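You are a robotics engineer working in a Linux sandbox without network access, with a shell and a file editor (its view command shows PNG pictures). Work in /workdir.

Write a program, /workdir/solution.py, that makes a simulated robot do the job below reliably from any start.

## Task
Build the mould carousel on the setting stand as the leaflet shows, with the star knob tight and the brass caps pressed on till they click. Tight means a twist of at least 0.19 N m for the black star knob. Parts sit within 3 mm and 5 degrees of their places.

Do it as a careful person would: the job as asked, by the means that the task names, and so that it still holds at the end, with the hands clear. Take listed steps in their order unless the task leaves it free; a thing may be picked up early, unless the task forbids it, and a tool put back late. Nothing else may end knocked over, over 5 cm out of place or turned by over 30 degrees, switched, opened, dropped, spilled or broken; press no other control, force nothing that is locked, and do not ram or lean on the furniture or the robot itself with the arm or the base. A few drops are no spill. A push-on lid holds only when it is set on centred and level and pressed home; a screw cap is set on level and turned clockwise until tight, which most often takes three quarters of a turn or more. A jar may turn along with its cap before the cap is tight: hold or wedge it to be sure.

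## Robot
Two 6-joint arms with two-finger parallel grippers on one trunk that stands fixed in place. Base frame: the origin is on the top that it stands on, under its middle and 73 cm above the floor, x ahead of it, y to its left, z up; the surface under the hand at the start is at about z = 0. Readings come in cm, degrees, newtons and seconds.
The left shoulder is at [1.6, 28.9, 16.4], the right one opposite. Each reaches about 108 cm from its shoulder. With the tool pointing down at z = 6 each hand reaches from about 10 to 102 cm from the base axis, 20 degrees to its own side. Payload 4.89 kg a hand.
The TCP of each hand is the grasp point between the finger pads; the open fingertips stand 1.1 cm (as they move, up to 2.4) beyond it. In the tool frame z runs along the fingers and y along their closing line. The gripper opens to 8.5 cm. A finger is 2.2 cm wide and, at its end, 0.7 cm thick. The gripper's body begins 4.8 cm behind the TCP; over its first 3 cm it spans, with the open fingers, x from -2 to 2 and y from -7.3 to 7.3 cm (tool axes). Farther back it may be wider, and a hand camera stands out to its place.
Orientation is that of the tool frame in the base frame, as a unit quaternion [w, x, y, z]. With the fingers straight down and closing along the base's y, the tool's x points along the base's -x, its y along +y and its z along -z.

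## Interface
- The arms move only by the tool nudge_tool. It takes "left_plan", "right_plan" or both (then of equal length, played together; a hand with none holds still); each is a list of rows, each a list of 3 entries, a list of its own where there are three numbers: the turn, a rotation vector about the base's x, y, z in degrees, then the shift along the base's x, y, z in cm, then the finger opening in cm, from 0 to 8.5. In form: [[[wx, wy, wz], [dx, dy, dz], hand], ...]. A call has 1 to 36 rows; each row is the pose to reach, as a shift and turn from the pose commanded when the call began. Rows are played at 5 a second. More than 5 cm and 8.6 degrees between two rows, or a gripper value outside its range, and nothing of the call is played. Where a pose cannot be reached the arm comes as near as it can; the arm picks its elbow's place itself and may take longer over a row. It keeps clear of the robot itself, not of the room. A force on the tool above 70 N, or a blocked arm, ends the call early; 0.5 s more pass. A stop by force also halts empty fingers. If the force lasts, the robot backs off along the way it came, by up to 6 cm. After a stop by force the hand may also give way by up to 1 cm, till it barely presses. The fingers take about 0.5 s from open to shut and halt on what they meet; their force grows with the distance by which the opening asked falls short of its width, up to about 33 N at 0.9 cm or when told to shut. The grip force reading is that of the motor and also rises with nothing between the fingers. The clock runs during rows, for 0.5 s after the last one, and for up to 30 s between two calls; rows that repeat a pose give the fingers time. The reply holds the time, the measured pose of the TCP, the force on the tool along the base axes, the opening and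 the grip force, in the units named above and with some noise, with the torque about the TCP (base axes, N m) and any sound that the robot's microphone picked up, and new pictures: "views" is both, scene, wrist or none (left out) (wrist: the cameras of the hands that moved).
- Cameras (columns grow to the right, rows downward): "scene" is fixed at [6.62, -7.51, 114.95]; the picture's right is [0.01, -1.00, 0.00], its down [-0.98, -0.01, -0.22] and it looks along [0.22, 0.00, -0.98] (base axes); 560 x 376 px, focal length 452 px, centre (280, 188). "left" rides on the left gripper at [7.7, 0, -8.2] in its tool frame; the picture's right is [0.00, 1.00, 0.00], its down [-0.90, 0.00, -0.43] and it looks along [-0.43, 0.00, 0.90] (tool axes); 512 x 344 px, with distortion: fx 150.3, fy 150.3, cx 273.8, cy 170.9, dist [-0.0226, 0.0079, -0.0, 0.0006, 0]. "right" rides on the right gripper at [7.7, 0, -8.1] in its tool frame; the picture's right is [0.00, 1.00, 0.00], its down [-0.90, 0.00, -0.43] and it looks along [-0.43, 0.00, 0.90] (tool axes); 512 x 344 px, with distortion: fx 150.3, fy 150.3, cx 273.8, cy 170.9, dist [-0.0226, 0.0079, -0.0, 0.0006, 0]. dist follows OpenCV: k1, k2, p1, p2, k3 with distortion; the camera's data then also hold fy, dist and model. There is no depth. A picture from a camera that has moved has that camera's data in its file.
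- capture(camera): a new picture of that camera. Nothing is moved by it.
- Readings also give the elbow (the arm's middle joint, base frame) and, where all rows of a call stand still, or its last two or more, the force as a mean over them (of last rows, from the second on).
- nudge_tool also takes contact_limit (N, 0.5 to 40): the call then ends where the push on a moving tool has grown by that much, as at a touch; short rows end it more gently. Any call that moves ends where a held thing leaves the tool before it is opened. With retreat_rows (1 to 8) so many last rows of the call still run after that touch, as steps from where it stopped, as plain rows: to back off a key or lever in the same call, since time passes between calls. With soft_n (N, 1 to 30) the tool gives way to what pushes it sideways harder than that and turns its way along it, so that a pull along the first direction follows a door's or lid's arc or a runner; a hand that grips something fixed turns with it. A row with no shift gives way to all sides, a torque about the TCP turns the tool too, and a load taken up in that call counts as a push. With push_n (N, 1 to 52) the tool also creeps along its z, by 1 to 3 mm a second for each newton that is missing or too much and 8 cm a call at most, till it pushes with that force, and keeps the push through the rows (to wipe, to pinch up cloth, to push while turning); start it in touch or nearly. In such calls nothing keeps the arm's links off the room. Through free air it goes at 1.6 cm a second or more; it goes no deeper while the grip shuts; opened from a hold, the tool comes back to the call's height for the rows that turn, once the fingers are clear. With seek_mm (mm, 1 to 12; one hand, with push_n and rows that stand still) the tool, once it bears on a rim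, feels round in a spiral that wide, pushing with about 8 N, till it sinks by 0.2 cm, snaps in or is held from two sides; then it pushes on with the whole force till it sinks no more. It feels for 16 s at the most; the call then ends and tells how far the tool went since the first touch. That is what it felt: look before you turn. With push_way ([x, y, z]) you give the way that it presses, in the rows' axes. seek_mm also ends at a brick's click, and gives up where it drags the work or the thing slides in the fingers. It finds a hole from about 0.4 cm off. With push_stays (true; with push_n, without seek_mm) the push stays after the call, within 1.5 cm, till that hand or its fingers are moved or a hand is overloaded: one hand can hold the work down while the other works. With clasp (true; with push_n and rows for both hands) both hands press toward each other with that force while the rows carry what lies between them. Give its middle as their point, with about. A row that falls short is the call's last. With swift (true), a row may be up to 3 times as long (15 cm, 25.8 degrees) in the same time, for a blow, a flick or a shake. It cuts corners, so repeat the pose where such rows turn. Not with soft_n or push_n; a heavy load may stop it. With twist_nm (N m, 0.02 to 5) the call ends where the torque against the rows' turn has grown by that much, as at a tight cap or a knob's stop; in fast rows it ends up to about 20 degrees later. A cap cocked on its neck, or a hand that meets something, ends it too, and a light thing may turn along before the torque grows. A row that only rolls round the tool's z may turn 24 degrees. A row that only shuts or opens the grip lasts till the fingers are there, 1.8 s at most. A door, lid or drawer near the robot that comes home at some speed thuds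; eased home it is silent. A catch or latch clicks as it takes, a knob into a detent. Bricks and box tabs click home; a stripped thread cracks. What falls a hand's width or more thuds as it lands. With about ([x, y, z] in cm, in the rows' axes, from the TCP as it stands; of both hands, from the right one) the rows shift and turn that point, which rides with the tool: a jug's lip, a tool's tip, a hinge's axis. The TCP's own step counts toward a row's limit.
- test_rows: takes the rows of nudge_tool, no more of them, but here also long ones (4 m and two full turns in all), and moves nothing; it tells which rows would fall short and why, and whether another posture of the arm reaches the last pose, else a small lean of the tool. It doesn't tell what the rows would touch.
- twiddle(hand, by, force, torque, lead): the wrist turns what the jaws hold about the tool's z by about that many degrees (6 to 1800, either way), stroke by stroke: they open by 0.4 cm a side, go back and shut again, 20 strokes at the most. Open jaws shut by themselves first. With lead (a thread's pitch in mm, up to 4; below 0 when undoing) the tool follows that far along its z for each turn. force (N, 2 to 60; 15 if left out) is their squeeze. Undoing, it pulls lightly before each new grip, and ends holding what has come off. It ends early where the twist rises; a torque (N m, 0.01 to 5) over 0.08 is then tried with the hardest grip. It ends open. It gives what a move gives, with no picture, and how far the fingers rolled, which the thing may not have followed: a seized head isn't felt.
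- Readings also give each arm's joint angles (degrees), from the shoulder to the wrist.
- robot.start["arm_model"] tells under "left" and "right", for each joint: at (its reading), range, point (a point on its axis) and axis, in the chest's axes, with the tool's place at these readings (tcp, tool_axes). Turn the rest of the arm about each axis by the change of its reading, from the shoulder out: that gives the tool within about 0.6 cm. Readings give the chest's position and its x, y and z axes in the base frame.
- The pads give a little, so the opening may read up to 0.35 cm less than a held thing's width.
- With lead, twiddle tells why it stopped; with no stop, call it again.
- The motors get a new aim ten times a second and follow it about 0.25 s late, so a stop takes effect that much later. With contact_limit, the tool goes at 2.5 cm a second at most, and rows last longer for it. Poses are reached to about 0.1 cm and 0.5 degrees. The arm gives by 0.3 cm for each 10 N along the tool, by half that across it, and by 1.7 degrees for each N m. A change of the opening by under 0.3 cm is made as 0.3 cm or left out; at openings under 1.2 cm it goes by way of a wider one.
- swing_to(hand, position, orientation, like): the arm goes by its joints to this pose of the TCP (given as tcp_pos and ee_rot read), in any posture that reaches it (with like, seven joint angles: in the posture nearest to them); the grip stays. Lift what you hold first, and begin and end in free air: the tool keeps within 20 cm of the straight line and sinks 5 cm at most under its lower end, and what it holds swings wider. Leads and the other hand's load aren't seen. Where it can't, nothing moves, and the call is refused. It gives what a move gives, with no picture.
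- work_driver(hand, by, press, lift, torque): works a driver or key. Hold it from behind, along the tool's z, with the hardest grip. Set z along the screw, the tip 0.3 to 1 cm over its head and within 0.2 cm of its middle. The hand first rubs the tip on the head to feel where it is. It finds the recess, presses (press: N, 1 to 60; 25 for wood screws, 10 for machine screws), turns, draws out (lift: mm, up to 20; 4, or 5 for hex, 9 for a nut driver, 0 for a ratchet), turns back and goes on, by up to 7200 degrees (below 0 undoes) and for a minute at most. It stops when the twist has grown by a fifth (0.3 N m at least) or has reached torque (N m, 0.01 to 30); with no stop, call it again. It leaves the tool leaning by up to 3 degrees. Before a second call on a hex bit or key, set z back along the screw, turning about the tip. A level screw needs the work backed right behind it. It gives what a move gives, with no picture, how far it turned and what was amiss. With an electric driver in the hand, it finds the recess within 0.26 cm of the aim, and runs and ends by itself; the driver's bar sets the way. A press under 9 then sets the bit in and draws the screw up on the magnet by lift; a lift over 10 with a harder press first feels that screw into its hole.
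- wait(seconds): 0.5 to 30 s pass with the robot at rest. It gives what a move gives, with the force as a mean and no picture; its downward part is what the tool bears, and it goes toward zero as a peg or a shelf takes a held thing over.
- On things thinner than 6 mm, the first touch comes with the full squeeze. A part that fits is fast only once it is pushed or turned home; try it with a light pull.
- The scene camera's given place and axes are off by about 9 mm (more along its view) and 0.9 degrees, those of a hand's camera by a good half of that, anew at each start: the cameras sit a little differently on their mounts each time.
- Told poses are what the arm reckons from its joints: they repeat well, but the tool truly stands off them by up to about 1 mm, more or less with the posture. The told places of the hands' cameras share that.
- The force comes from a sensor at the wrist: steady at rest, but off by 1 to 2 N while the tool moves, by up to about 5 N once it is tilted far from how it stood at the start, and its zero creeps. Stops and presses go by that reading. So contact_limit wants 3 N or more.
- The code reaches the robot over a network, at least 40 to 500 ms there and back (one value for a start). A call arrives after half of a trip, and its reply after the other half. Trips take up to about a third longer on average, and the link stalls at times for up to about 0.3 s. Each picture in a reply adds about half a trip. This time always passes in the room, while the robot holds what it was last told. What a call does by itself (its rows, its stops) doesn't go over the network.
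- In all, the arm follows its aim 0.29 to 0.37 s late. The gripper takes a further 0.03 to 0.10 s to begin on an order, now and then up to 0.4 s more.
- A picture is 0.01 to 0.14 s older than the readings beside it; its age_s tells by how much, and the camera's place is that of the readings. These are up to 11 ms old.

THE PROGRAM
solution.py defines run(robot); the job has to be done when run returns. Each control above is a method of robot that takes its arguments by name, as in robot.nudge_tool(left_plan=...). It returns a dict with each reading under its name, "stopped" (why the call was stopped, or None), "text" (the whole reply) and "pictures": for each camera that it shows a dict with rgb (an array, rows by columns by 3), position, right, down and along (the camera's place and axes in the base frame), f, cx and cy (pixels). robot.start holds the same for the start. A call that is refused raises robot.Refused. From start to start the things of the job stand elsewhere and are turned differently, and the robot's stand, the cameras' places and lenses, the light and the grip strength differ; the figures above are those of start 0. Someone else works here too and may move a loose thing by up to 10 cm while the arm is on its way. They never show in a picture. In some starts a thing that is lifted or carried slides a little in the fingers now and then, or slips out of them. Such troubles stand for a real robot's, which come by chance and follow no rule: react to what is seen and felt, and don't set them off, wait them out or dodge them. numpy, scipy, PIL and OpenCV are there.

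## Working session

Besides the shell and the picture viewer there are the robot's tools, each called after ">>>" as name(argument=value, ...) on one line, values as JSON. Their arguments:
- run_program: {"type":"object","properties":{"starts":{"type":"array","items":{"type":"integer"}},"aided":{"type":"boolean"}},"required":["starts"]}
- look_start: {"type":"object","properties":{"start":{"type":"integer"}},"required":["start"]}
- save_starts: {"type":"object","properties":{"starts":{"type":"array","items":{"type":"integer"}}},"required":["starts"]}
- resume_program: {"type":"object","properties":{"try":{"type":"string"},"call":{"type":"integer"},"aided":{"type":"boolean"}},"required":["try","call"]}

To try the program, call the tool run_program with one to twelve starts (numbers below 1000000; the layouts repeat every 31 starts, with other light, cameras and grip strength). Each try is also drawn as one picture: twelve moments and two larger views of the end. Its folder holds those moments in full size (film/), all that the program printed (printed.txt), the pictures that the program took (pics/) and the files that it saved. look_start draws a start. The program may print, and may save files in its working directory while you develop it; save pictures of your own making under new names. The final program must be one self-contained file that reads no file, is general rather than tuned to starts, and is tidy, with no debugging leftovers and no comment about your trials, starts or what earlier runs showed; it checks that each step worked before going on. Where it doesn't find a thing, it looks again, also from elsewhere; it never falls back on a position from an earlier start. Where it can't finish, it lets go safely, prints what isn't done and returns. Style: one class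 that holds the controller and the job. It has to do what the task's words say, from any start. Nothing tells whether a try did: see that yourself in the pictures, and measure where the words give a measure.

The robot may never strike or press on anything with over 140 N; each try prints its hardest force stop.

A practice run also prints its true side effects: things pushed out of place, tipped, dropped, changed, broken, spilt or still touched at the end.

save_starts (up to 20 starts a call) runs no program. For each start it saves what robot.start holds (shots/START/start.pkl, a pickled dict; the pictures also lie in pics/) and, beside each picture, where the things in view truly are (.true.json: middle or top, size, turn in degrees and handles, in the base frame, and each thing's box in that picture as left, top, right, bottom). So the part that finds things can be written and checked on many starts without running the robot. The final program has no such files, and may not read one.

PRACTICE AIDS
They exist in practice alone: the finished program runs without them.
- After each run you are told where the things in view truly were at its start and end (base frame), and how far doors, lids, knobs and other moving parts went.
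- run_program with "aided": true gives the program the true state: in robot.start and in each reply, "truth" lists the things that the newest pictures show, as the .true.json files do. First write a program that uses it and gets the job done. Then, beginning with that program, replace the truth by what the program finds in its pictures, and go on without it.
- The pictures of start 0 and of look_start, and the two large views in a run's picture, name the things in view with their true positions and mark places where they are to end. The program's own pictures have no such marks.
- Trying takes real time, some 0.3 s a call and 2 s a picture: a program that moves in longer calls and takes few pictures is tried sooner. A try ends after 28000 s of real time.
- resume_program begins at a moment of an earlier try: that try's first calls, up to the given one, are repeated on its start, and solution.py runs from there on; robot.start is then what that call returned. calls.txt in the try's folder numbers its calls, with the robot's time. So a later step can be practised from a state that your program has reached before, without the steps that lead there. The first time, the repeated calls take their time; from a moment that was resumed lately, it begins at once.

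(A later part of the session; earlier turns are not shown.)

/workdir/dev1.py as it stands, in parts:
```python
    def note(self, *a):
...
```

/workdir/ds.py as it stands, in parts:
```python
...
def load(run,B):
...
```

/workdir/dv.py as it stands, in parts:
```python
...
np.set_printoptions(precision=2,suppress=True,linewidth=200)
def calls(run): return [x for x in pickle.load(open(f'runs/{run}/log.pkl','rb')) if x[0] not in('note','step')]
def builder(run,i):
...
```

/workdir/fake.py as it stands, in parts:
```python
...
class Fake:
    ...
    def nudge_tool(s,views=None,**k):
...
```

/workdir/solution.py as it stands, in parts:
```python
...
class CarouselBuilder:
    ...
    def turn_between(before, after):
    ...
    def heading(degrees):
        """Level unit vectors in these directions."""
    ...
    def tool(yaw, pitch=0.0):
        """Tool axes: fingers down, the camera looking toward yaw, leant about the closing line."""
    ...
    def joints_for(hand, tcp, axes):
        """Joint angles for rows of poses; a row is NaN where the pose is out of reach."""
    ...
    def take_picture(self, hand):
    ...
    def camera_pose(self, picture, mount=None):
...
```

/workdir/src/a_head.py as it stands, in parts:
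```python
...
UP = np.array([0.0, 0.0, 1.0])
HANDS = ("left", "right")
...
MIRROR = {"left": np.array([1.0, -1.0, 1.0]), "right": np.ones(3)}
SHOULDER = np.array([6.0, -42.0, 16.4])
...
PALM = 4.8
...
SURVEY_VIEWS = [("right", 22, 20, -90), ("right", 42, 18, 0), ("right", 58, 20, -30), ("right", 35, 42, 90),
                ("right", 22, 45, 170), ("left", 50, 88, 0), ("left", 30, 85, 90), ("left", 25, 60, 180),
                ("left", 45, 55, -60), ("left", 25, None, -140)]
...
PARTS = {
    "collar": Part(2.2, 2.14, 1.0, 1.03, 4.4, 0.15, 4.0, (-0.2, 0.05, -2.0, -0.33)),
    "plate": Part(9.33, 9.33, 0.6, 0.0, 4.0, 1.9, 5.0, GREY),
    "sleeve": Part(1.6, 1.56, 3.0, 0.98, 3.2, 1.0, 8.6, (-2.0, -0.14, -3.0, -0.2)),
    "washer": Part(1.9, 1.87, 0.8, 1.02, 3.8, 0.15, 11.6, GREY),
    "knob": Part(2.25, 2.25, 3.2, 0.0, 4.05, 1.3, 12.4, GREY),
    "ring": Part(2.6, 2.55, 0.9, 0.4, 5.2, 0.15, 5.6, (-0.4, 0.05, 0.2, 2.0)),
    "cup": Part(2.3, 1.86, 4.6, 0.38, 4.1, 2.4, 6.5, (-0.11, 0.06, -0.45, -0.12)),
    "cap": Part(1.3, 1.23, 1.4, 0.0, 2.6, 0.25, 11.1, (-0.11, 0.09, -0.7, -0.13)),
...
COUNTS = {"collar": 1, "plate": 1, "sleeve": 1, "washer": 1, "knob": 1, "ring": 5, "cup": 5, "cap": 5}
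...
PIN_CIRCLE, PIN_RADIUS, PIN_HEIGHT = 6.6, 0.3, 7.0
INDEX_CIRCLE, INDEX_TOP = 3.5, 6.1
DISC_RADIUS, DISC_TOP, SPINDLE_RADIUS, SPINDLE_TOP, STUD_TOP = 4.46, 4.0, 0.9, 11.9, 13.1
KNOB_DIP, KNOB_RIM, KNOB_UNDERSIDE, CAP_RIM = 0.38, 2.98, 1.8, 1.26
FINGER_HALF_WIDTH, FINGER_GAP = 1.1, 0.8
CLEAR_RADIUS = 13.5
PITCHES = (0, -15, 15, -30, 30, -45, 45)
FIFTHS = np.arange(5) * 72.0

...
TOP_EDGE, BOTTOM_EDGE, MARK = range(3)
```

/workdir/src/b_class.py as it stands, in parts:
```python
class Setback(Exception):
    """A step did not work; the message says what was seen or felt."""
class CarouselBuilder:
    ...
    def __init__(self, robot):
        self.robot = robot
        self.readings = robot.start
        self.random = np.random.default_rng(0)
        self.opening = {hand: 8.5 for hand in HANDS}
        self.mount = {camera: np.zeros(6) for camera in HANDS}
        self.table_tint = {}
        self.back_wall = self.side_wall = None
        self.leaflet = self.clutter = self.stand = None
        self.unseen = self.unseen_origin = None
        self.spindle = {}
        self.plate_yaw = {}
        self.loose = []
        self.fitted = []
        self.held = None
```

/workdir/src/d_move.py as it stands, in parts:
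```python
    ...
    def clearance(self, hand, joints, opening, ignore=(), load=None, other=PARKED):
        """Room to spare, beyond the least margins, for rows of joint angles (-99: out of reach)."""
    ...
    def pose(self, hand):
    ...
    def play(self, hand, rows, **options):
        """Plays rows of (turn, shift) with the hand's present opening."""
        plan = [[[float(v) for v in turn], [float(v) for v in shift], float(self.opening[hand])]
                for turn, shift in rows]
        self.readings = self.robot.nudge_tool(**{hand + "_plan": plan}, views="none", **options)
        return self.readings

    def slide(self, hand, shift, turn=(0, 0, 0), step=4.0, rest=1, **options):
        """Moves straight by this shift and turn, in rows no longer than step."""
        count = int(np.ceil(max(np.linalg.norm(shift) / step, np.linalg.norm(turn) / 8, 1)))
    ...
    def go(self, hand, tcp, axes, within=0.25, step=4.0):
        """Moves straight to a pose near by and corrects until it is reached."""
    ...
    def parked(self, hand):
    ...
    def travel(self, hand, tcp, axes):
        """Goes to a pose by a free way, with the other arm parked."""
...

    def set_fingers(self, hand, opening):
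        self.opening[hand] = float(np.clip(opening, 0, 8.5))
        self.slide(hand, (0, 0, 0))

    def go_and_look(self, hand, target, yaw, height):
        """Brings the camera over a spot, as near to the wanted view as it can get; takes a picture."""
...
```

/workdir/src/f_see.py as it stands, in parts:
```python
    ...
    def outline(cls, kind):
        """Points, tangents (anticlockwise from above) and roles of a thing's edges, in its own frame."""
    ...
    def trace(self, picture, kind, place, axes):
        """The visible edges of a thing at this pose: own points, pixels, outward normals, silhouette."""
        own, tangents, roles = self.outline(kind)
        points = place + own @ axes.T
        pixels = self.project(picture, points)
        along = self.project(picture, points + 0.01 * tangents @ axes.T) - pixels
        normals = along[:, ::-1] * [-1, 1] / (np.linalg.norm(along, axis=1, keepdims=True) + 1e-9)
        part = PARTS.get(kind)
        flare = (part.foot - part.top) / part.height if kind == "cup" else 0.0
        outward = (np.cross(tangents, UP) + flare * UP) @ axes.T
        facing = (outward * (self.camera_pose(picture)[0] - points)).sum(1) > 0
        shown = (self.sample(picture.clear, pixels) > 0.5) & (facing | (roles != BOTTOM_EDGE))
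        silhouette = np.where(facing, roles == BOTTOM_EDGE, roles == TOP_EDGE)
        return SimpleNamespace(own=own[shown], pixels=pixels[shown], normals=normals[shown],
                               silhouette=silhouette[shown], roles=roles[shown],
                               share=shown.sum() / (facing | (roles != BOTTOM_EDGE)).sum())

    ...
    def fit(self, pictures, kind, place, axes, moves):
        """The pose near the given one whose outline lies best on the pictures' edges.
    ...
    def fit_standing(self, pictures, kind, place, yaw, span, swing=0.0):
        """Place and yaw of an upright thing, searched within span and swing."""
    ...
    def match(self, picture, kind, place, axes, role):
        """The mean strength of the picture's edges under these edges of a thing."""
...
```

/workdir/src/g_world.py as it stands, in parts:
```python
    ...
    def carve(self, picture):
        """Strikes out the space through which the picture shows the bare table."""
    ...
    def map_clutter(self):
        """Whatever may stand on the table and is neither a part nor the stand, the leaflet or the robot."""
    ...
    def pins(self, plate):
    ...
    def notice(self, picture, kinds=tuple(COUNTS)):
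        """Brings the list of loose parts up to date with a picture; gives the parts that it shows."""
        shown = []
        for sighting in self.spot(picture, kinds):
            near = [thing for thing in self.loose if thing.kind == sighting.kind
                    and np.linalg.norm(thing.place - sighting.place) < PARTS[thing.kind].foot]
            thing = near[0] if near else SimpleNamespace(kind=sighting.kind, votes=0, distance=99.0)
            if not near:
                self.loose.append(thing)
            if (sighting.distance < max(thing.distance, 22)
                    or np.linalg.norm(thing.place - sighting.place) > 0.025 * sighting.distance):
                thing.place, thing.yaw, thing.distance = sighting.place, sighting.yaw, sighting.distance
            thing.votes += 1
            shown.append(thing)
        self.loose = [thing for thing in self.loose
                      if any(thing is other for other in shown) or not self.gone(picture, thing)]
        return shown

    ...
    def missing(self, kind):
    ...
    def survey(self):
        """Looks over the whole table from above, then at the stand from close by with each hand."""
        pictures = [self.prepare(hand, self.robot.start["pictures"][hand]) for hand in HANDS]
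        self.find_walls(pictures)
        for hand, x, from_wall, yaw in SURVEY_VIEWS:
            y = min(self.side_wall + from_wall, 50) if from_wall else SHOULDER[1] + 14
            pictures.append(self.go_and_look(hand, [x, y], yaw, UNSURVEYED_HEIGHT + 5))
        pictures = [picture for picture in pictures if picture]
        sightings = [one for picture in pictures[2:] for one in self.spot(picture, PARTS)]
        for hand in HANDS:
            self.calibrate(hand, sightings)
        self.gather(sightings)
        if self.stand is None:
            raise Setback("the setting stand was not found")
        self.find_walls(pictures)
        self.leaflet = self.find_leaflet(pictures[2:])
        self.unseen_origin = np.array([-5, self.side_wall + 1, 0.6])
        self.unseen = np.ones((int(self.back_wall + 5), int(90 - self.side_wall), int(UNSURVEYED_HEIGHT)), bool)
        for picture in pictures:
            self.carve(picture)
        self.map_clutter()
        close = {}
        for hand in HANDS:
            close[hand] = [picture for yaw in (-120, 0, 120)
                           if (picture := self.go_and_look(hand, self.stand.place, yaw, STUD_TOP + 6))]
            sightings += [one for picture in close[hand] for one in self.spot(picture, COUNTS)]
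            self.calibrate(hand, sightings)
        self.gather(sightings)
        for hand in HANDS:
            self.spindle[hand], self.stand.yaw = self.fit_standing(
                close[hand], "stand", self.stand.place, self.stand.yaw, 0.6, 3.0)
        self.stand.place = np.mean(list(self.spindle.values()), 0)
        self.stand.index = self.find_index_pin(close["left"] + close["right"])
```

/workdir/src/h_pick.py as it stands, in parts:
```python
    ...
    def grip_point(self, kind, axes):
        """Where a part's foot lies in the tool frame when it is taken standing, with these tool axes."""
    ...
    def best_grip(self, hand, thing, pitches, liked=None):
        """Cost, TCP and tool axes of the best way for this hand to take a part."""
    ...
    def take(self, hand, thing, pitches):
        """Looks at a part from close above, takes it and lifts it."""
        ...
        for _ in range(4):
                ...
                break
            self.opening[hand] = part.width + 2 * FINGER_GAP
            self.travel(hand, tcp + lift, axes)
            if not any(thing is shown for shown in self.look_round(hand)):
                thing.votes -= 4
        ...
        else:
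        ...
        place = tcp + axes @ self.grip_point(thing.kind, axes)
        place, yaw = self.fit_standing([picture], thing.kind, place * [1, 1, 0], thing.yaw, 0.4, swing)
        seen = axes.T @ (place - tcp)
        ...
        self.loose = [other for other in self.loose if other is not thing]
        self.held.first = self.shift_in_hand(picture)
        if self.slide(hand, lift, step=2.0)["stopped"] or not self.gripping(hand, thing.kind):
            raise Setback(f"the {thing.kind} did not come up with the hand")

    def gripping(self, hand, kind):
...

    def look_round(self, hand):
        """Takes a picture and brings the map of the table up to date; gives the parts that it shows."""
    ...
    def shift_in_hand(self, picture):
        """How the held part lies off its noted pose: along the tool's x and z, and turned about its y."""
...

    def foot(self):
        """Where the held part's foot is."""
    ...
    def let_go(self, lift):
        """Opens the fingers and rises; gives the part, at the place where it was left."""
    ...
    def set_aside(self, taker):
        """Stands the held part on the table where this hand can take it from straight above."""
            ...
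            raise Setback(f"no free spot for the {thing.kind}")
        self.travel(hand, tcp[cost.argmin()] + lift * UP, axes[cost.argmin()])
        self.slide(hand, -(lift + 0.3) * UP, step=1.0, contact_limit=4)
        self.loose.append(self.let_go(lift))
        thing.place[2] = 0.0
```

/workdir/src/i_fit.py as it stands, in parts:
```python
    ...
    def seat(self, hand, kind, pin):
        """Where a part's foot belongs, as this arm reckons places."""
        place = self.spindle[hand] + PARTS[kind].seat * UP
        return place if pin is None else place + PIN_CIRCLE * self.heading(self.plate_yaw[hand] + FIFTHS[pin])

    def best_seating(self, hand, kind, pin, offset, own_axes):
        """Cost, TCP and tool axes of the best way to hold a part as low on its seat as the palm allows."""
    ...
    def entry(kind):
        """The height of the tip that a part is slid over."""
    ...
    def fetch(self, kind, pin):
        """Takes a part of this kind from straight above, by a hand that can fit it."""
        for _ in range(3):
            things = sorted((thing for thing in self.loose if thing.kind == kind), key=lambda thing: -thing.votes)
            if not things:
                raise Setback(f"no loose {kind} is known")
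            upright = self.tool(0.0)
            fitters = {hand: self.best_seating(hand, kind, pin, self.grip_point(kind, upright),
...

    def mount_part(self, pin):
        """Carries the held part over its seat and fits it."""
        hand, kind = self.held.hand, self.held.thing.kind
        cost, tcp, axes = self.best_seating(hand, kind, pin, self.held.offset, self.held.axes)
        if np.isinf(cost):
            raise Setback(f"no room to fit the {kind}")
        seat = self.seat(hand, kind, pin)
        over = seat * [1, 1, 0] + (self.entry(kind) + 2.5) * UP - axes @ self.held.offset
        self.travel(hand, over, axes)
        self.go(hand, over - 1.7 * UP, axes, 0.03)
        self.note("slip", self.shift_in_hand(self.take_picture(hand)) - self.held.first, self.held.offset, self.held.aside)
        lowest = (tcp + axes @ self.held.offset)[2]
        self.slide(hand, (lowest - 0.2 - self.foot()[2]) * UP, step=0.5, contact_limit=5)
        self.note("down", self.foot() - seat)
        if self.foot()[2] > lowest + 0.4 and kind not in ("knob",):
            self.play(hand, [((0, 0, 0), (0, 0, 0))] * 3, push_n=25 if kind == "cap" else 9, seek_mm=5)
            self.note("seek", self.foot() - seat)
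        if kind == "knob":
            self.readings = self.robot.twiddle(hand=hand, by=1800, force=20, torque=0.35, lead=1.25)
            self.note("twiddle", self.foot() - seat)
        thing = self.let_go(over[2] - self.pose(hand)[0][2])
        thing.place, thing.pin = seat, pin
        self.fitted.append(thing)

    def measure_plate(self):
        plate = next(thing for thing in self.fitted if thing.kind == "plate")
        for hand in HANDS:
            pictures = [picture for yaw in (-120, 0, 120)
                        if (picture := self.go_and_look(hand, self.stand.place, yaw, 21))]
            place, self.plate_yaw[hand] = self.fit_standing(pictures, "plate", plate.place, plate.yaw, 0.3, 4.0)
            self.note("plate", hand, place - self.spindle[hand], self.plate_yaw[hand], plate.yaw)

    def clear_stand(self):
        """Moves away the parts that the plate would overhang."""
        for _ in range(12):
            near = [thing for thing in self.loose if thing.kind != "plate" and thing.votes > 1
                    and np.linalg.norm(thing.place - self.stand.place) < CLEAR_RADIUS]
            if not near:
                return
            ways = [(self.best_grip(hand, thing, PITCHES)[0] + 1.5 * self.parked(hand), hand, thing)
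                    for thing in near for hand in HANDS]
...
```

```bash
cd /workdir
python - <<'E'
s=open('src/a_head.py').read()
s=s.replace("3.2, 0.0, 4.05, 1.3","3.2, 0.0, 4.3, 1.2").replace("0.38, 4.1, 2.4","0.38, 4.1, 2.2")
s=s.replace("CLEAR_RADIUS = 13.5\n","CLEAR_RADIUS = 13.5\nTHREAD_PITCH, KNOB_TWIST = 0.125, 0.28\n").replace("11.9, 13.1","11.9, 13.15")
open('src/a_head.py','w').write(s)

s=open('src/f_see.py').read()
s=s.replace('''        own, tangents, roles = self.outline(kind)
''','''        own, tangents, roles = self.outline(kind)
        if kind == "plate":
            feet = PIN_CIRCLE * self.heading(FIFTHS)
            flank = np.cross(UP, (self.camera_pose(picture)[0] - place) @ axes - feet)
            flank *= PIN_RADIUS / np.linalg.norm(flank, axis=1, keepdims=True)
            rods = np.vstack([feet + side * flank + z * UP for side in (-1, 1) for z in np.arange(0.8, 5, 0.6)])
            own, tangents = np.vstack([own, rods]), np.vstack([tangents, 0 * rods + UP])
            roles = np.append(roles, np.full(len(rods), MARK))
''').replace("silhouette = np.where(facing, roles == BOTTOM_EDGE, roles == TOP_EDGE)","silhouette = np.where(facing, roles == BOTTOM_EDGE, roles == TOP_EDGE)")
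open('src/f_see.py','w').write(s)

s=open('src/g_world.py').read()
s=s.replace("            thing.votes += 1\n","            thing.votes += 2 if sighting.distance < 27 else 1\n")
s=s.replace('''        for hand, x, from_wall, yaw in SURVEY_VIEWS:
            y = min(self.side_wall + from_wall, 50) if from_wall else SHOULDER[1] + 14
''','''        for hand, x, from_wall, yaw in SURVEY_VIEWS:
            y = self.side_wall + from_wall if from_wall else SHOULDER[1] + 14
''')
s=s.replace('''            close[hand] = [picture for yaw in (-120, 0, 120)
                           if (picture := self.go_and_look(hand, self.stand.place, yaw, STUD_TOP + 6))]
''','''            close[hand] = self.circle_stand(hand, STUD_TOP + 6)
''')
s+='''
    def circle_stand(self, hand, height):
        """Pictures of the stand from three sides, so that the camera's errors cancel."""
        pictures = [self.go_and_look(hand, self.stand.place, yaw, height) for yaw in (-120, 0, 120)]
        return [picture for picture in pictures if picture]

    def look_round(self, picture):
        """Brings the map of the table up to date with a picture; gives the parts that it shows."""
        shown = self.notice(picture, [kind for kind in COUNTS
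                                      if sum(thing.kind == kind for thing in self.fitted) < COUNTS[kind]])
        self.carve(picture)
        self.map_clutter()
        return shown

    def search(self, kind, near):
        """Looks for a part of this kind round a place, then ever farther from it, until one more is known."""
        def known():
            return sum(thing.kind == kind and thing.votes > 0 for thing in self.loose)

        before = known()
        xs, ys = np.arange(12, self.back_wall, 24), np.arange(self.side_wall + 12, self.stand.place[1] + 55, 24)
        spots = np.stack(np.meshgrid(xs, ys), -1).reshape(-1, 2)
        spots = spots[np.argsort(np.linalg.norm(spots - near[:2], axis=1))]
        for index, spot in enumerate([near[:2]] * 3 + list(spots)):
            reach = {hand: np.linalg.norm(spot - (SHOULDER * MIRROR[hand])[:2]) for hand in HANDS}
            hand = min(HANDS, key=lambda one: abs(reach[one] - 55) + 12 * self.parked(one))
            picture = self.go_and_look(hand, spot, 120.0 * index + self.random.uniform(0, 60), 21)
            if picture:
                self.look_round(picture)
            if known() > before or self.missing(kind) <= 0 < known():
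                return
'''
open('src/g_world.py','w').write(s)

s=open('src/h_pick.py').read()
a=s.index("    def look_round("); z=s.index("    def foot(")
s=s[:a]+'''    def check_hold(self):
        """Looks how far the held part has slid down in the fingers, and allows for it."""
        hand, kind = self.held.hand, self.held.thing.kind
        if not self.gripping(hand, kind):
            raise Setback(f"the {kind} has left the fingers")
        picture = self.take_picture(hand)
        axes = self.pose(hand)[1]
        place = self.foot() + self.held.aside * axes[:, 1]
        found = self.fit([picture], kind, place - 0.5 * UP, axes @ self.held.axes, [[0, 0, 0.8, 0, 0, 0]])[0]
        self.note("slip", kind, (place - found)[2], self.held.offset, self.held.aside)
        if (place - found)[2] > 0.12:
            self.held.offset += axes.T @ (found - place)

'''+s[z:]
s=s.replace("self.look_round(hand))","self.look_round(self.take_picture(hand)))").replace("        self.held.first = self.shift_in_hand(picture)\n","").replace("thing.yaw, 0.4, swing)","thing.yaw, 0.25, swing)")
s=s.replace('''            self.opening[hand] = part.width + 2 * FINGER_GAP
''','''            self.opening[hand] = part.width + 2 * FINGER_GAP
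            self.last_seen = thing.place
''')
s=s.replace('''        self.travel(hand, tcp[cost.argmin()] + lift * UP, axes[cost.argmin()])
        self.slide(hand, -(lift + 0.3) * UP, step=1.0, contact_limit=4)
        self.loose.append(self.let_go(lift))
        thing.place[2] = 0.0
''','''        self.travel(hand, tcp[cost.argmin()] + lift * UP, axes[cost.argmin()])
        self.set_down(lift)

    def set_down(self, lift):
        """Lowers the held part till it stands, and lets go of it."""
        self.slide(self.held.hand, -(self.foot()[2] + 0.3) * UP, step=1.0, contact_limit=4)
        thing = self.let_go(lift)
        thing.place[2], thing.distance = 0.0, 99.0
        self.loose.append(thing)
''')
open('src/h_pick.py','w').write(s)

s=open('src/b_class.py').read()
s=s.replace("        self.plate_yaw = {}\n","        self.pin_feet = {}\n        self.last_seen = None\n")
open('src/b_class.py','w').write(s)

s=open('src/d_move.py').read()
s=s.replace('''        self.readings = self.robot.nudge_tool(**{hand + "_plan": plan}, views="none", **options)
''','''        try:
            self.readings = self.robot.nudge_tool(**{hand + "_plan": plan}, views="none", **options)
        except self.robot.Refused as refusal:
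            raise Setback(f"a move was refused: {refusal}") from refusal
''')
s=s.replace('''    def set_fingers(''','''    def push(self, hand, force, **options):
        """Creeps along the fingers till the tool pushes with this force."""
        return self.play(hand, [((0, 0, 0), (0, 0, 0))] * (3 if options else 12), push_n=force, **options)

    def set_fingers(''')
open('src/d_move.py','w').write(s)

s=open('src/i_fit.py').read()
s=s.replace('''        place = self.spindle[hand] + PARTS[kind].seat * UP
        return place if pin is None else place + PIN_CIRCLE * self.heading(self.plate_yaw[hand] + FIFTHS[pin])
''','''        place = self.spindle[hand] if pin is None else self.pin_feet[hand][pin]
        return place * [1, 1, 0] + PARTS[kind].seat * UP
''')
s=s.replace('''            things = sorted((thing for thing in self.loose if thing.kind == kind), key=lambda thing: -thing.votes)
            if not things:
                raise Setback(f"no loose {kind} is known")
''','''            things = [thing for thing in self.loose if thing.kind == kind and thing.votes > 0]
            if not things:
                raise Setback(f"no loose {kind} is to be seen")
''')
s=s[:s.index("    def mount_part(")]+'''    def mount_part(self, pin):
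        """Carries the held part over its seat, slides it on and makes it fast."""
        hand, kind = self.held.hand, self.held.thing.kind
        cost, _, axes = self.best_seating(hand, kind, pin, self.held.offset, self.held.axes)
        if np.isinf(cost):
            raise Setback(f"no room to fit the {kind}")
        seat = self.seat(hand, kind, pin)
        over = seat * [1, 1, 0] + (self.entry(kind) + 2.5) * UP - axes @ self.held.offset
        self.travel(hand, over, axes)
        self.check_hold()
        self.slide_on(seat, axes)
        if kind == "knob":
            self.screw_knob()
        if kind == "cap":
            self.press_cap(seat)
        thing = self.let_go(over[2] - self.pose(hand)[0][2])
        thing.place, thing.pin = seat, pin
        self.fitted.append(thing)
        self.note("seen", kind, self.height_seen(hand, thing))

    def height_seen(self, hand, thing):
        picture = self.take_picture(hand)
        axes = self.turn(thing.yaw * UP)
        found = self.fit([picture], thing.kind, thing.place + 0.4 * UP, axes, [[0, 0, 1.0, 0, 0, 0]])[0]
        return np.array([found[2] - thing.place[2], self.match(picture, thing.kind, found, axes, TOP_EDGE)])

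    def slide_on(self, seat, axes):
        """Lowers the held part over its pin or the spindle as far as it goes, feeling for the way if need be."""
        hand, kind = self.held.hand, self.held.thing.kind
        lowest = max(seat[2], self.entry(kind) + 0.4 - PALM - self.held.offset[2])
        home = {"knob": STUD_TOP + 0.15, "cap": seat[2] + 0.4}.get(kind, lowest + 0.25)
        for width in (5, 8):
            self.go(hand, seat * [1, 1, 0] + (self.entry(kind) + 0.8) * UP - axes @ self.held.offset, axes, 0.04)
            self.slide(hand, (lowest - 0.2 - self.foot()[2]) * UP, step=0.5, contact_limit=5)
            self.note("down", self.foot() - seat)
            for _ in range(2):
                if self.foot()[2] > home or kind == "knob":
                    self.push(hand, 9, seek_mm=width)
                    self.note("seek", self.foot() - seat)
                if kind == "plate" and home < self.foot()[2] < INDEX_TOP + 0.3:
                    self.feel_for_index(home)
                if not self.gripping(hand, kind):
                    raise Setback(f"the {kind} has left the fingers")
                if self.foot()[2] < home:
                    return
                if self.foot()[2] > self.entry(kind) - 0.3:
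                    break
            self.slide(hand, (self.entry(kind) + 1.5 - self.foot()[2]) * UP, step=1.0, contact_limit=20)
            self.check_hold()
        raise Setback(f"the {kind} does not slide on")

    def feel_for_index(self, home):
        """Turns the plate to and fro on the red pin till one of its holes drops over it."""
        for turn in (4, -8, 13, -18):
            rows = [(share * turn * UP, (0, 0, 0)) for share in np.linspace(0, 1, 2 * abs(turn) + 1)[1:]]
            self.play(self.held.hand, rows, push_n=5, twist_nm=0.15)
            self.note("index", self.foot())
            if self.foot()[2] < INDEX_TOP - 0.7:
                self.push(self.held.hand, 7)
            if self.foot()[2] < home:
                return

    def free_roll(self, hand, way):
        """How far the wrist can roll this way (1 is anticlockwise), in whole sixths of a turn."""
        tcp, axes = self.pose(hand)
        rolled = self.turn(way * np.arange(15, 241, 15.0)[:, None] * UP) @ axes
        joints = self.joints_for(hand, np.tile(tcp, (len(rolled), 1)), rolled)
        free = (self.clearance(hand, joints, PARTS["knob"].width + 1.4) > 0) & (np.abs(joints[:, 5]) < 2.6)
        return 60 * (np.logical_and.accumulate(free).sum() // 4)

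    def screw_knob(self):
        """Runs the knob down its thread stroke by stroke, then tightens it in small steps."""
        hand, width = self.held.hand, PARTS["knob"].width
        start, turned = self.foot()[2], 0
        while True:
            if turned > 360 * 12:
                raise Setback("the knob does not come tight")
            stroke = self.free_roll(hand, -1)
            if stroke:
                rows = [(-angle * UP, (0, 0, 0)) for angle in np.arange(7.5, stroke + 1, 7.5)]
                before = self.pose(hand)[1]
                if self.play(hand, rows, push_n=5, twist_nm=0.11)["stopped"]:
                    if self.tighten_knob():
                        self.note("tight", turned, start, self.foot())
                        return
                    stroke = -self.turn_between(before, self.pose(hand)[1])[2] % 360
                turned += stroke
                self.note("stroke", turned, self.foot(), self.readings[hand + "_torque"][2])
            if not self.gripping(hand, "knob"):
                raise Setback("the knob has left the fingers")
            foot = max(min(start, STUD_TOP) - THREAD_PITCH * turned / 360, PARTS["knob"].seat)
            self.set_fingers(hand, width + 1.4)
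            back = self.free_roll(hand, 1)
            axes = self.tool(0.0)
            axes = self.turn((np.degrees(np.arctan2(*-self.pose(hand)[1][1::-1, 0])) + back) * UP) @ axes
            if back:
                self.play(hand, [(angle * UP, (0, 0, 0)) for angle in np.arange(20, back + 1, 20.0)])
            self.held.offset = self.grip_point("knob", axes)
            self.go(hand, self.spindle[hand] + foot * UP - axes @ self.held.offset, axes, 0.05)
            self.set_fingers(hand, width - 1.3)

    def tighten_knob(self):
        """Turns on in small steps while the knob resists; tells whether the twist was reached."""
        hand = self.held.hand
        for _ in range(10):
            twist = self.slide(hand, (0, 0, 0), rest=3)[hand + "_torque"][2] - self.twist_zero
            self.note("twist", twist)
            if twist > KNOB_TWIST:
                return True
            self.slide(hand, (0, 0, 0), -3 * UP)
        return False

    def press_cap(self, seat):
        """Presses the held cap till it clicks."""
        hand = self.held.hand
        for force in (24, 34):
            self.push(hand, force)
            self.note("press", self.foot() - seat, self.sounds)
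            if self.sounds:
                return
        raise Setback("the cap does not click")

    def measure_plate(self):
        """Finds the pins of the clamped plate, as each arm reckons places."""
        plate = next(thing for thing in self.fitted if thing.kind == "plate")
        for hand in sorted(HANDS, key=self.parked):
            pictures = self.circle_stand(hand, 21)
            plate.place, plate.yaw = self.fit_standing(pictures, "plate", plate.place, plate.yaw, 0.35, 4.0)
            self.pin_feet[hand] = self.pins(plate)
            self.note("plate", hand, plate.place - self.spindle[hand], plate.yaw)

    def clear_stand(self):
        """Moves away the parts that the plate would overhang."""
        for _ in range(12):
            near = [thing for thing in self.loose if thing.kind != "plate" and thing.votes > 1
                    and np.linalg.norm(thing.place - self.stand.place) < CLEAR_RADIUS]
            ways = [(self.best_grip(hand, thing, PITCHES)[0] + 1.5 * self.parked(hand), hand, thing)
                    for thing in near for hand in HANDS]
            if not ways:
                return
            _, hand, thing = min(ways, key=lambda way: way[0])
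            self.take(hand, thing, PITCHES)
            self.set_aside(min(HANDS, key=lambda one: np.linalg.norm(self.stand.place - SHOULDER * MIRROR[one])
                               - 10 * (one == hand)))

    # ------------------------------------------------------------------ the job

    def recover(self, kind):
        """After a setback: puts down what is still held, or looks for what was lost."""
        if self.held is not None:
            hand, kind = self.held.hand, self.held.thing.kind
            if self.gripping(hand, kind):
                self.set_aside(hand)
                return
            self.last_seen = self.foot()
            self.held = None
            self.set_fingers(hand, PARTS[kind].width + 1.2)
        elif self.missing(kind) <= 0 and all(thing.votes > 0 for thing in self.loose if thing.kind == kind):
            return
        self.search(kind, self.stand.place if self.last_seen is None else self.last_seen)

    def step(self, kind, pin):
        """Fits one part, trying anew after each setback."""
        for tries_left in reversed(range(6)):
            try:
                if kind == "plate":
                    self.clear_stand()
                if pin is not None and not self.pin_feet:
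                    self.measure_plate()
                self.fetch(kind, pin)
                self.mount_part(pin)
                return
            except Setback as setback:
                self.note("SETBACK", str(setback))
                if not tries_left:
                    raise
                self.recover(kind)
'''
s=s.replace('''        self.check_hold()
        self.slide_on(seat, axes)''','''        self.check_hold()
        self.twist_zero, self.sounds = self.slide(hand, (0, 0, 0), rest=2)[hand + "_torque"][2], []
        self.slide_on(seat, axes)''')
open('src/i_fit.py','w').write(s)
s=open('src/d_move.py').read()
s=s.replace('''from refusal
''','''from refusal
        if self.readings.get("heard"):
            self.sounds.append(self.readings["heard"])
''')
open('src/d_move.py','w').write(s)
s=open('src/b_class.py').read()
s+="        self.sounds = []\n        self.twist_zero = 0.0\n"
open('src/b_class.py','w').write(s)
E
cat > sm.py <<'E'
# compact summary of runs: sm.py RUN...
import pickle,sys,glob,numpy as np
for run in sorted(sum((glob.glob(f'runs/{a}*') for a in sys.argv[1:]),[])):
    try: L=pickle.load(open(run+'/log.pkl','rb'))
    except Exception as e: print(run,e); continue
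    c=0; out=[]; last=None; seeks=0; slips=[]; seen=[]
    for n,k,r in L:
        if n=='step': last=k
        elif n=='note':
            if k[0]=='SETBACK': out.append(f'  #{c} step{last[0] if last else -1}: {k[1][:150]}')
            if k[0]=='seek': seeks+=1
            if k[0]=='slip' and k[2]>.25: slips.append(f'{k[1]}#{c}:{k[2]:.1f}')
            if k[0]=='seen' and abs(k[2][0])>.25: seen.append(f'{k[1]}#{c}:{k[2][0]:.1f}')
        elif n!='start':
            c+=1
            if r.get('heard') and r['heard']!='snap': out.append(f"  #{c} heard {r['heard']}")
    print(run[5:],'step',last and last[0],'calls',c,'seeks',seeks,'slips',*slips,'| seen off',*seen); print(*out,sep='\n') if out else 0
    p=open(run+'/printed.txt').read().strip()
    if p: print('   PRINT',p[-200:].replace('\n',' / '))
E
./mk.sh dev1.py dev_tail.py; python -m pyflakes solution.py 2>/dev/null | head; python -c "import solution"
```

```text
(no output)
```

>>> run_program(starts=[0,13,20,17])

```text
start 0: the program ran to its end; ended at 1552 s after 672 calls; force stops 0; side effects: none; picture: runs/010_start0/film.png
truly, at the start (base frame, cm): bronze thrust collar middle [49.4, 27.7, 0.5], turned 98.0 degrees; carousel plate middle [32.2, 20.5, 3.5], turned 180.0 degrees; red spacer sleeve middle [29.0, 7.4, 1.5], turned -177.0 degrees; clamp washer middle [50.1, 34.3, 0.4], turned -83.0 degrees; blue seat ring middle [22.1, 5.1, 0.5], turned 139.0 degrees; nylon cup mould middle [37.0, -10.2, 2.3], turned 57.0 degrees; blue seat ring middle [32.0, -25.7, 0.5], turned 166.0 degrees; nylon cup mould middle [48.5, -32.9, 2.3], turned 108.0 degrees; blue seat ring middle [22.0, -34.2, 0.5], turned -157.0 degrees; nylon cup mould middle [24.7, -3.3, 2.3], turned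 98.0 degrees; blue seat ring middle [20.5, -44.1, 0.5], turned 29.0 degrees; nylon cup mould middle [8.0, -23.2, 2.3], turned -51.0 degrees; blue seat ring middle [22.3, -13.3, 0.5], turned -69.0 degrees; nylon cup mould middle [42.0, -46.8, 2.3], turned -167.0 degrees; brass mould cap middle [38.7, -18.8, 0.7], turned 174.0 degrees; brass mould cap middle [57.1, -36.5, 0.7], turned -55.0 degrees
truly, at the end (base frame, cm): carousel plate middle [35.7, -1.0, 8.5], turned -162.0 degrees; blue seat ring middle [30.4, 2.9, 6.1], turned 148.0 degrees; nylon cup mould middle [30.6, -21.7, 2.1], turned -171.0 degrees; blue seat ring middle [37.7, 5.2, 6.1], turned 158.0 degrees; nylon cup mould middle [42.3, -1.0, 8.8], turned 146.0 degrees; blue seat ring middle [30.4, -4.9, 6.1], turned -10.0 degrees; nylon cup mould middle [37.7, 5.2, 8.8], turned 99.0 degrees; blue seat ring middle [37.7, -7.3, 6.1], turned 160.0 degrees; nylon cup mould middle [30.4, -4.9, 8.8], turned -98.0 degrees; blue seat ring middle [42.3, -1.0, 6.1], turned -53.0 degrees; nylon cup mould middle [30.4, 2.8, 8.8], turned -152.0 degrees; brass mould cap middle [38.7, -18.8, 0.7], turned 174.0 degrees; brass mould cap middle [57.1, -36.5, 0.7], turned -55.0 degrees; brass mould cap middle [47.8, -23.7, 0.7], turned -122.0 degrees; brass mould cap middle [38.7, -25.3, 0.7], turned -100.0 degrees; brass mould cap middle [44.7, -16.9, 0.7], turned 23.0 degrees
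Traceback (most recent call last):
  File "solution.py", line 1325, in run
    keep(i); b.step(*STEPS[i])
             ~~~~~~^^^^^^^^^^^
  File "solution.py", line 1302, in step
    self.fetch(kind, pin)
    ~~~~~~~~~~^^^^^^^^^^^
  File "solution.py", line 1110, in fetch
    raise Setback(f"no loose {kind} is to be seen")
<run_path>.Setback: no loose cup is to be seen

start 13: the program ran to its end; ended at 902 s after 369 calls; force stops 0; side effects: none; picture: runs/010_start13/film.png
truly, at the start (base frame, cm): bronze thrust collar middle [48.1, 14.0, 0.5], turned 27.0 degrees; carousel plate middle [21.5, 10.3, 3.5], turned -85.0 degrees; red spacer sleeve middle [38.8, 24.3, 1.5], turned -124.0 degrees; clamp washer middle [38.5, -26.0, 0.4], turned 83.0 degrees; nylon cup mould middle [33.8, -5.3, 2.3], turned 104.0 degrees; nylon cup mould middle [28.3, -61.3, 2.3], turned -91.0 degrees; blue seat ring middle [24.0, -30.2, 0.5], turned 68.0 degrees; nylon cup mould middle [26.1, -46.0, 2.3], turned -9.0 degrees; nylon cup mould middle [31.9, -25.3, 2.3], turned -13.0 degrees; blue seat ring middle [35.9, -55.1, 0.5], turned -38.0 degrees; nylon cup mould middle [52.2, -56.7, 2.3], turned 94.0 degrees; brass mould cap middle [23.5, -4.4, 0.7], turned 164.0 degrees; brass mould cap middle [37.5, 1.0, 0.7], turned 56.0 degrees; brass mould cap middle [20.5, -20.6, 0.7], turned 140.0 degrees; brass mould cap middle [43.3, -43.7, 0.7], turned 12.0 degrees; brass mould cap middle [37.7, -32.6, 0.7], turned 41.0 degrees
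truly, at the end (base frame, cm): carousel plate middle [30.7, -16.0, 8.5], turned -163.0 degrees; red spacer sleeve middle [30.7, -16.0, 10.1], turned 137.0 degrees; clamp washer middle [30.7, -16.0, 12.0], turned 163.0 degrees; blue seat ring middle [32.6, -22.3, 6.1], turned -2.0 degrees; nylon cup mould middle [34.4, -2.0, 2.3], turned 98.0 degrees; blue seat ring middle [3.2, -58.1, 0.5], turned -56.0 degrees; nylon cup mould middle [28.3, -61.3, 2.3], turned -91.0 degrees; blue seat ring middle [32.9, -9.8, 6.1], turned 166.0 degrees; nylon cup mould middle [26.1, -46.0, 2.3], turned -9.0 degrees; blue seat ring middle [25.5, -12.0, 6.1], turned -69.0 degrees; nylon cup mould middle [25.7, -39.3, 2.3], turned 5.0 degrees; blue seat ring middle [37.3, -16.2, 6.1], turned -53.0 degrees; nylon cup mould middle [52.2, -56.7, 2.3], turned 94.0 degrees; brass mould cap middle [23.5, -4.4, 0.7], turned 164.0 degrees; brass mould cap middle [37.5, 1.0, 0.7], turned 56.0 degrees; brass mould cap middle [38.1, 12.0, 0.7], turned 159.0 degrees
Traceback (most recent call last):
  File "solution.py", line 1325, in run
    keep(i); b.step(*STEPS[i])
             ~~~~~~^^^^^^^^^^^
  File "solution.py", line 1302, in step
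    self.fetch(kind, pin)
    ~~~~~~~~~~^^^^^^^^^^^
  File "solution.py", line 1125, in fetch
    raise Setback(f"no room to take the {kind}")
<run_path>.Setback: no room to take the ring

start 20: the program ran to its end; ended at 1212 s after 587 calls; force stops 0; side effects: none; picture: runs/010_start20/film.png
truly, at the start (base frame, cm): bronze thrust collar middle [58.5, -4.4, 0.5], turned 99.0 degrees; carousel plate middle [29.0, -14.5, 3.5], turned -93.0 degrees; red spacer sleeve middle [50.0, -15.9, 1.5], turned -84.0 degrees; clamp washer middle [42.4, -15.6, 0.4], turned -84.0 degrees; blue seat ring middle [45.4, -57.4, 0.5], turned 101.0 degrees; nylon cup mould middle [19.5, -63.6, 2.3], turned -19.0 degrees; blue seat ring middle [29.0, -29.7, 0.5], turned 95.0 degrees; nylon cup mould middle [19.6, -44.9, 2.3], turned -149.0 degrees; blue seat ring middle [60.3, -76.2, 0.5], turned 50.0 degrees; nylon cup mould middle [27.8, -61.5, 2.3], turned -19.0 degrees; blue seat ring middle [40.7, -72.4, 0.5], turned -68.0 degrees; nylon cup mould middle [28.7, -72.8, 2.3], turned 156.0 degrees; blue seat ring middle [13.3, -73.5, 0.5], turned -90.0 degrees; nylon cup mould middle [31.8, -81.9, 2.3], turned -136.0 degrees; brass mould cap middle [36.5, -31.2, 0.7], turned 153.0 degrees; brass mould cap middle [41.0, -79.6, 0.7], turned 139.0 degrees
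truly, at the end (base frame, cm): carousel plate middle [35.7, -41.0, 8.5], turned -161.0 degrees; red spacer sleeve middle [35.8, -41.0, 10.1], turned -119.0 degrees; clamp washer middle [35.8, -41.0, 12.0], turned -149.0 degrees; blue seat ring middle [37.7, -34.7, 6.1], turned 79.0 degrees; nylon cup mould middle [37.9, -47.2, 8.8], turned 39.0 degrees; blue seat ring middle [30.3, -37.2, 6.1], turned 101.0 degrees; nylon cup mould middle [30.5, -45.0, 8.8], turned -134.0 degrees; blue seat ring middle [37.9, -47.2, 6.1], turned 66.0 degrees; nylon cup mould middle [30.3, -37.2, 8.8], turned 36.0 degrees; blue seat ring middle [30.5, -45.0, 6.1], turned -91.0 degrees; nylon cup mould middle [42.3, -40.8, 8.8], turned -149.0 degrees; blue seat ring middle [42.4, -40.8, 6.1], turned -30.0 degrees; nylon cup mould middle [37.6, -34.7, 8.8], turned -21.0 degrees; brass mould cap middle [42.4, -40.8, 11.8], turned 52.0 degrees; brass mould cap middle [37.9, -47.2, 11.8], turned 158.0 degrees; brass mould cap middle [30.3, -37.2, 11.8], turned 82.0 degrees

start 17: the program ran to its end; ended at 1417 s after 602 calls; force stops 0; side effects: none; picture: runs/010_start17/film.png
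truly, at the start (base frame, cm): bronze thrust collar middle [45.0, 31.5, 0.5], turned -154.0 degrees; carousel plate middle [28.9, 26.3, 3.5], turned 97.0 degrees; red spacer sleeve middle [44.4, 10.4, 1.5], turned 43.0 degrees; clamp washer middle [59.7, 38.4, 0.4], turned -94.0 degrees; blue seat ring middle [34.1, -28.6, 0.5], turned -107.0 degrees; nylon cup mould middle [43.3, -24.7, 2.3], turned -11.0 degrees; blue seat ring middle [23.7, -21.2, 0.5], turned 115.0 degrees; nylon cup mould middle [54.1, -26.6, 2.3], turned -177.0 degrees; blue seat ring middle [25.9, -8.5, 0.5], turned -115.0 degrees; nylon cup mould middle [19.7, -35.8, 2.3], turned 141.0 degrees; blue seat ring middle [33.1, -18.9, 0.5], turned 47.0 degrees; nylon cup mould middle [46.2, -7.5, 2.3], turned 0.0 degrees; blue seat ring middle [52.7, -33.2, 0.5], turned 93.0 degrees; nylon cup mould middle [37.9, -44.8, 2.3], turned 93.0 degrees; brass mould cap middle [64.8, -25.6, 0.7], turned 171.0 degrees; brass mould cap middle [43.0, -17.3, 0.7], turned -25.0 degrees
truly, at the end (base frame, cm): carousel plate middle [35.7, -0.9, 8.5], turned 125.0 degrees; red spacer sleeve middle [35.7, -0.9, 10.1], turned -179.0 degrees; clamp washer middle [35.7, -1.0, 12.0], turned -166.0 degrees; blue seat ring middle [42.3, -1.1, 6.1], turned -68.0 degrees; nylon cup mould middle [37.9, 5.3, 8.8], turned 35.0 degrees; blue seat ring middle [37.9, 5.3, 6.1], turned 124.0 degrees; nylon cup mould middle [42.3, -1.1, 8.8], turned -146.0 degrees; blue seat ring middle [30.4, 3.1, 6.1], turned -170.0 degrees; nylon cup mould middle [30.3, -4.7, 8.8], turned -68.0 degrees; blue seat ring middle [30.3, -4.7, 6.1], turned 70.0 degrees; nylon cup mould middle [30.5, 3.0, 8.8], turned -37.0 degrees; blue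 seat ring middle [37.6, -7.3, 6.1], turned 109.0 degrees; nylon cup mould middle [37.6, -7.3, 8.8], turned 109.0 degrees; brass mould cap middle [30.3, -4.7, 11.8], turned 148.0 degrees; brass mould cap middle [37.9, 5.3, 11.8], turned -87.0 degrees; brass mould cap middle [42.3, -1.1, 11.8], turned 31.0 degrees
```

```bash
cd /workdir; python sm.py 010 | cut -c1-260; python lg.py 010_start17 n | grep -E "stroke|twist|tight|plate|press|index" | head -40 | tr '\n' ';' | cut -c1-1500; for s in 0 13 20 17; do python lg.py 010_start$s n | grep -E "seen" | awk '{printf "%s %s %s%s; ",$3,$4,$5,$6}'; echo; done
```

```text
010_start0 step 14 calls 672 seeks 3 slips ring#270:0.3 cup#422:0.4 | seen off
  #353 heard thud
  #353 step10: stopped in row 5 (left hand): the held thing left the tool; the commanded pose is now the measured one
  #488 step14: no loose cup is to be seen
  #526 step14: no loose cup is to be seen
  #562 step14: no loose cup is to be seen
  #599 step14: no loose cup is to be seen
  #636 step14: no loose cup is to be seen
  #672 step14: no loose cup is to be seen
   PRINT in step /     self.fetch(kind, pin) /     ~~~~~~~~~~^^^^^^^^^^^ /   File "solution.py", line 1110, in fetch /     raise Setback(f"no loose {kind} is to be seen") / <run_path>.Setback: no loose cup is to be seen
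010_start13 step 9 calls 369 seeks 4 slips | seen off
  #60 step1: the cup did not come up with the hand
  #341 step9: no loose ring is to be seen
  #369 step9: no room to take the ring
  #369 step9: no room to take the ring
  #369 step9: no room to take the ring
  #369 step9: no room to take the ring
  #369 step9: no room to take the ring
   PRINT 302, in step /     self.fetch(kind, pin) /     ~~~~~~~~~~^^^^^^^^^^^ /   File "solution.py", line 1125, in fetch /     raise Setback(f"no room to take the {kind}") / <run_path>.Setback: no room to take the ring
010_start17 step 20 calls 602 seeks 11 slips | seen off collar#57:0.3 ring#336:-0.5 ring#355:-0.4 cap#512:-0.3
  #283 step6: the ring did not come up with the hand
  #313 step6: the ring does not slide on
010_start20 step 20 calls 587 seeks 15 slips ring#298:0.3 cap#577:0.4 | seen off ring#330:-0.7 ring#350:-0.4 cap#531:-0.5 cap#550:-0.3 cap#587:-0.3
  #307 step6: the ring does not slide on
  s 1 ('plate', None) 57;  n slip plate 0.19 [ 0.11 -0.    4.42] -0.09;  n seen plate [0.   0.65];  n stroke 120 [35.87 -0.88 13.08] 0.04;  n stroke 360 [35.63 -1.03 13.08] 0.04;  n stroke 600 [35.7  -0.97 12.9 ] 0.03;  n stroke 840 [35.72 -0.96 12.88] 0.05;  n stroke 1080 [35.58 -1.02 12.74] 0.02;  n stroke 1320 [35.72 -0.95 12.7 ] 0.04;  n stroke 1560 [35.66 -0.98 12.65] 0.05;  n twist -0.14;  n twist 0.19;  n twist 0.22;  n twist 0.23;  n twist 0.3;  n tight 1560 13.14 [35.71 -0.99 12.55];  n plate left [ 0.03 -0.05  5.  ] -2.71;  n plate right [ 0.04 -0.05  5.  ] -3.1;  n press [ 0.07  0.03 -0.36] ['snap'];  n press [ 0.04  0.02 -0.49] ['snap'];  n press [-0.13  0.02 -0.41] ['snap'];  n press [-0.01  0.02 -0.38] ['snap'];  n press [ 0.16 -0.05 -0.56] ['snap'];
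collar [0.24 0.44]; plate [0.03 0.68]; sleeve [0. 0.63]; washer [-0.14 0.42]; knob [-0.04 0.57]; ring [0.04 0.49]; ring [-0.14 0.57]; ring [-0.1 0.54]; ring [0.06 0.55]; ring [-0.13 0.46]; cup [-0.03 0.5]; cup [0. 0.5]; cup [0.03 0.43]; cup [-0.01 0.48]; no loose cupis; no loose cupis; no loose cupis; no loose cupis; no loose cupis; no loose cupis; 
collar [-0.07 0.49]; plate [-0.04 0.69]; sleeve [0.04 0.63]; washer [-0.07 0.52]; knob [0. 0.6]; ring [-0.06 0.47]; ring [-0.14 0.5]; ring [-0.21 0.49]; ring [-0.01 0.59]; no loose ringis; 
collar [-0.1 0.41]; plate [0.04 0.65]; sleeve [0.2 0.6]; washer [0.06 0.54]; knob [0. 0.64]; ring [0.11 0.42]; ring [-0.74 0.35]; ring [-0.43 0.45]; ring [-0.09 0.56]; ring [0.14 0.56]; cup [-0.23 0.57]; cup [-0.13 0.54]; cup [-0.24 0.48]; cup [-0.16 0.45]; cup [0.09 0.5]; cap [0.14 0.23]; cap [-0.46 0.27]; cap [-0.31 0.3]; cap [-0.06 0.37]; cap [-0.34 0.32]; 
collar [0.34 0.43]; plate [0. 0.65]; sleeve [-0.04 0.59]; washer [-0.11 0.49]; knob [-0.19 0.59]; ring [-0.04 0.46]; ring [-0.53 0.41]; ring [-0.36 0.49]; ring [0. 0.55]; ring [-0.01 0.54]; cup [-0.04 0.5]; cup [0. 0.47]; cup [-0.1 0.37]; cup [0.11 0.39]; cup [0.11 0.47]; cap [-0.31 0.27]; cap [-0.03 0.38]; cap [0.01 0.33]; cap [0.1 0.41]; cap [-0.1 0.28]; 
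```

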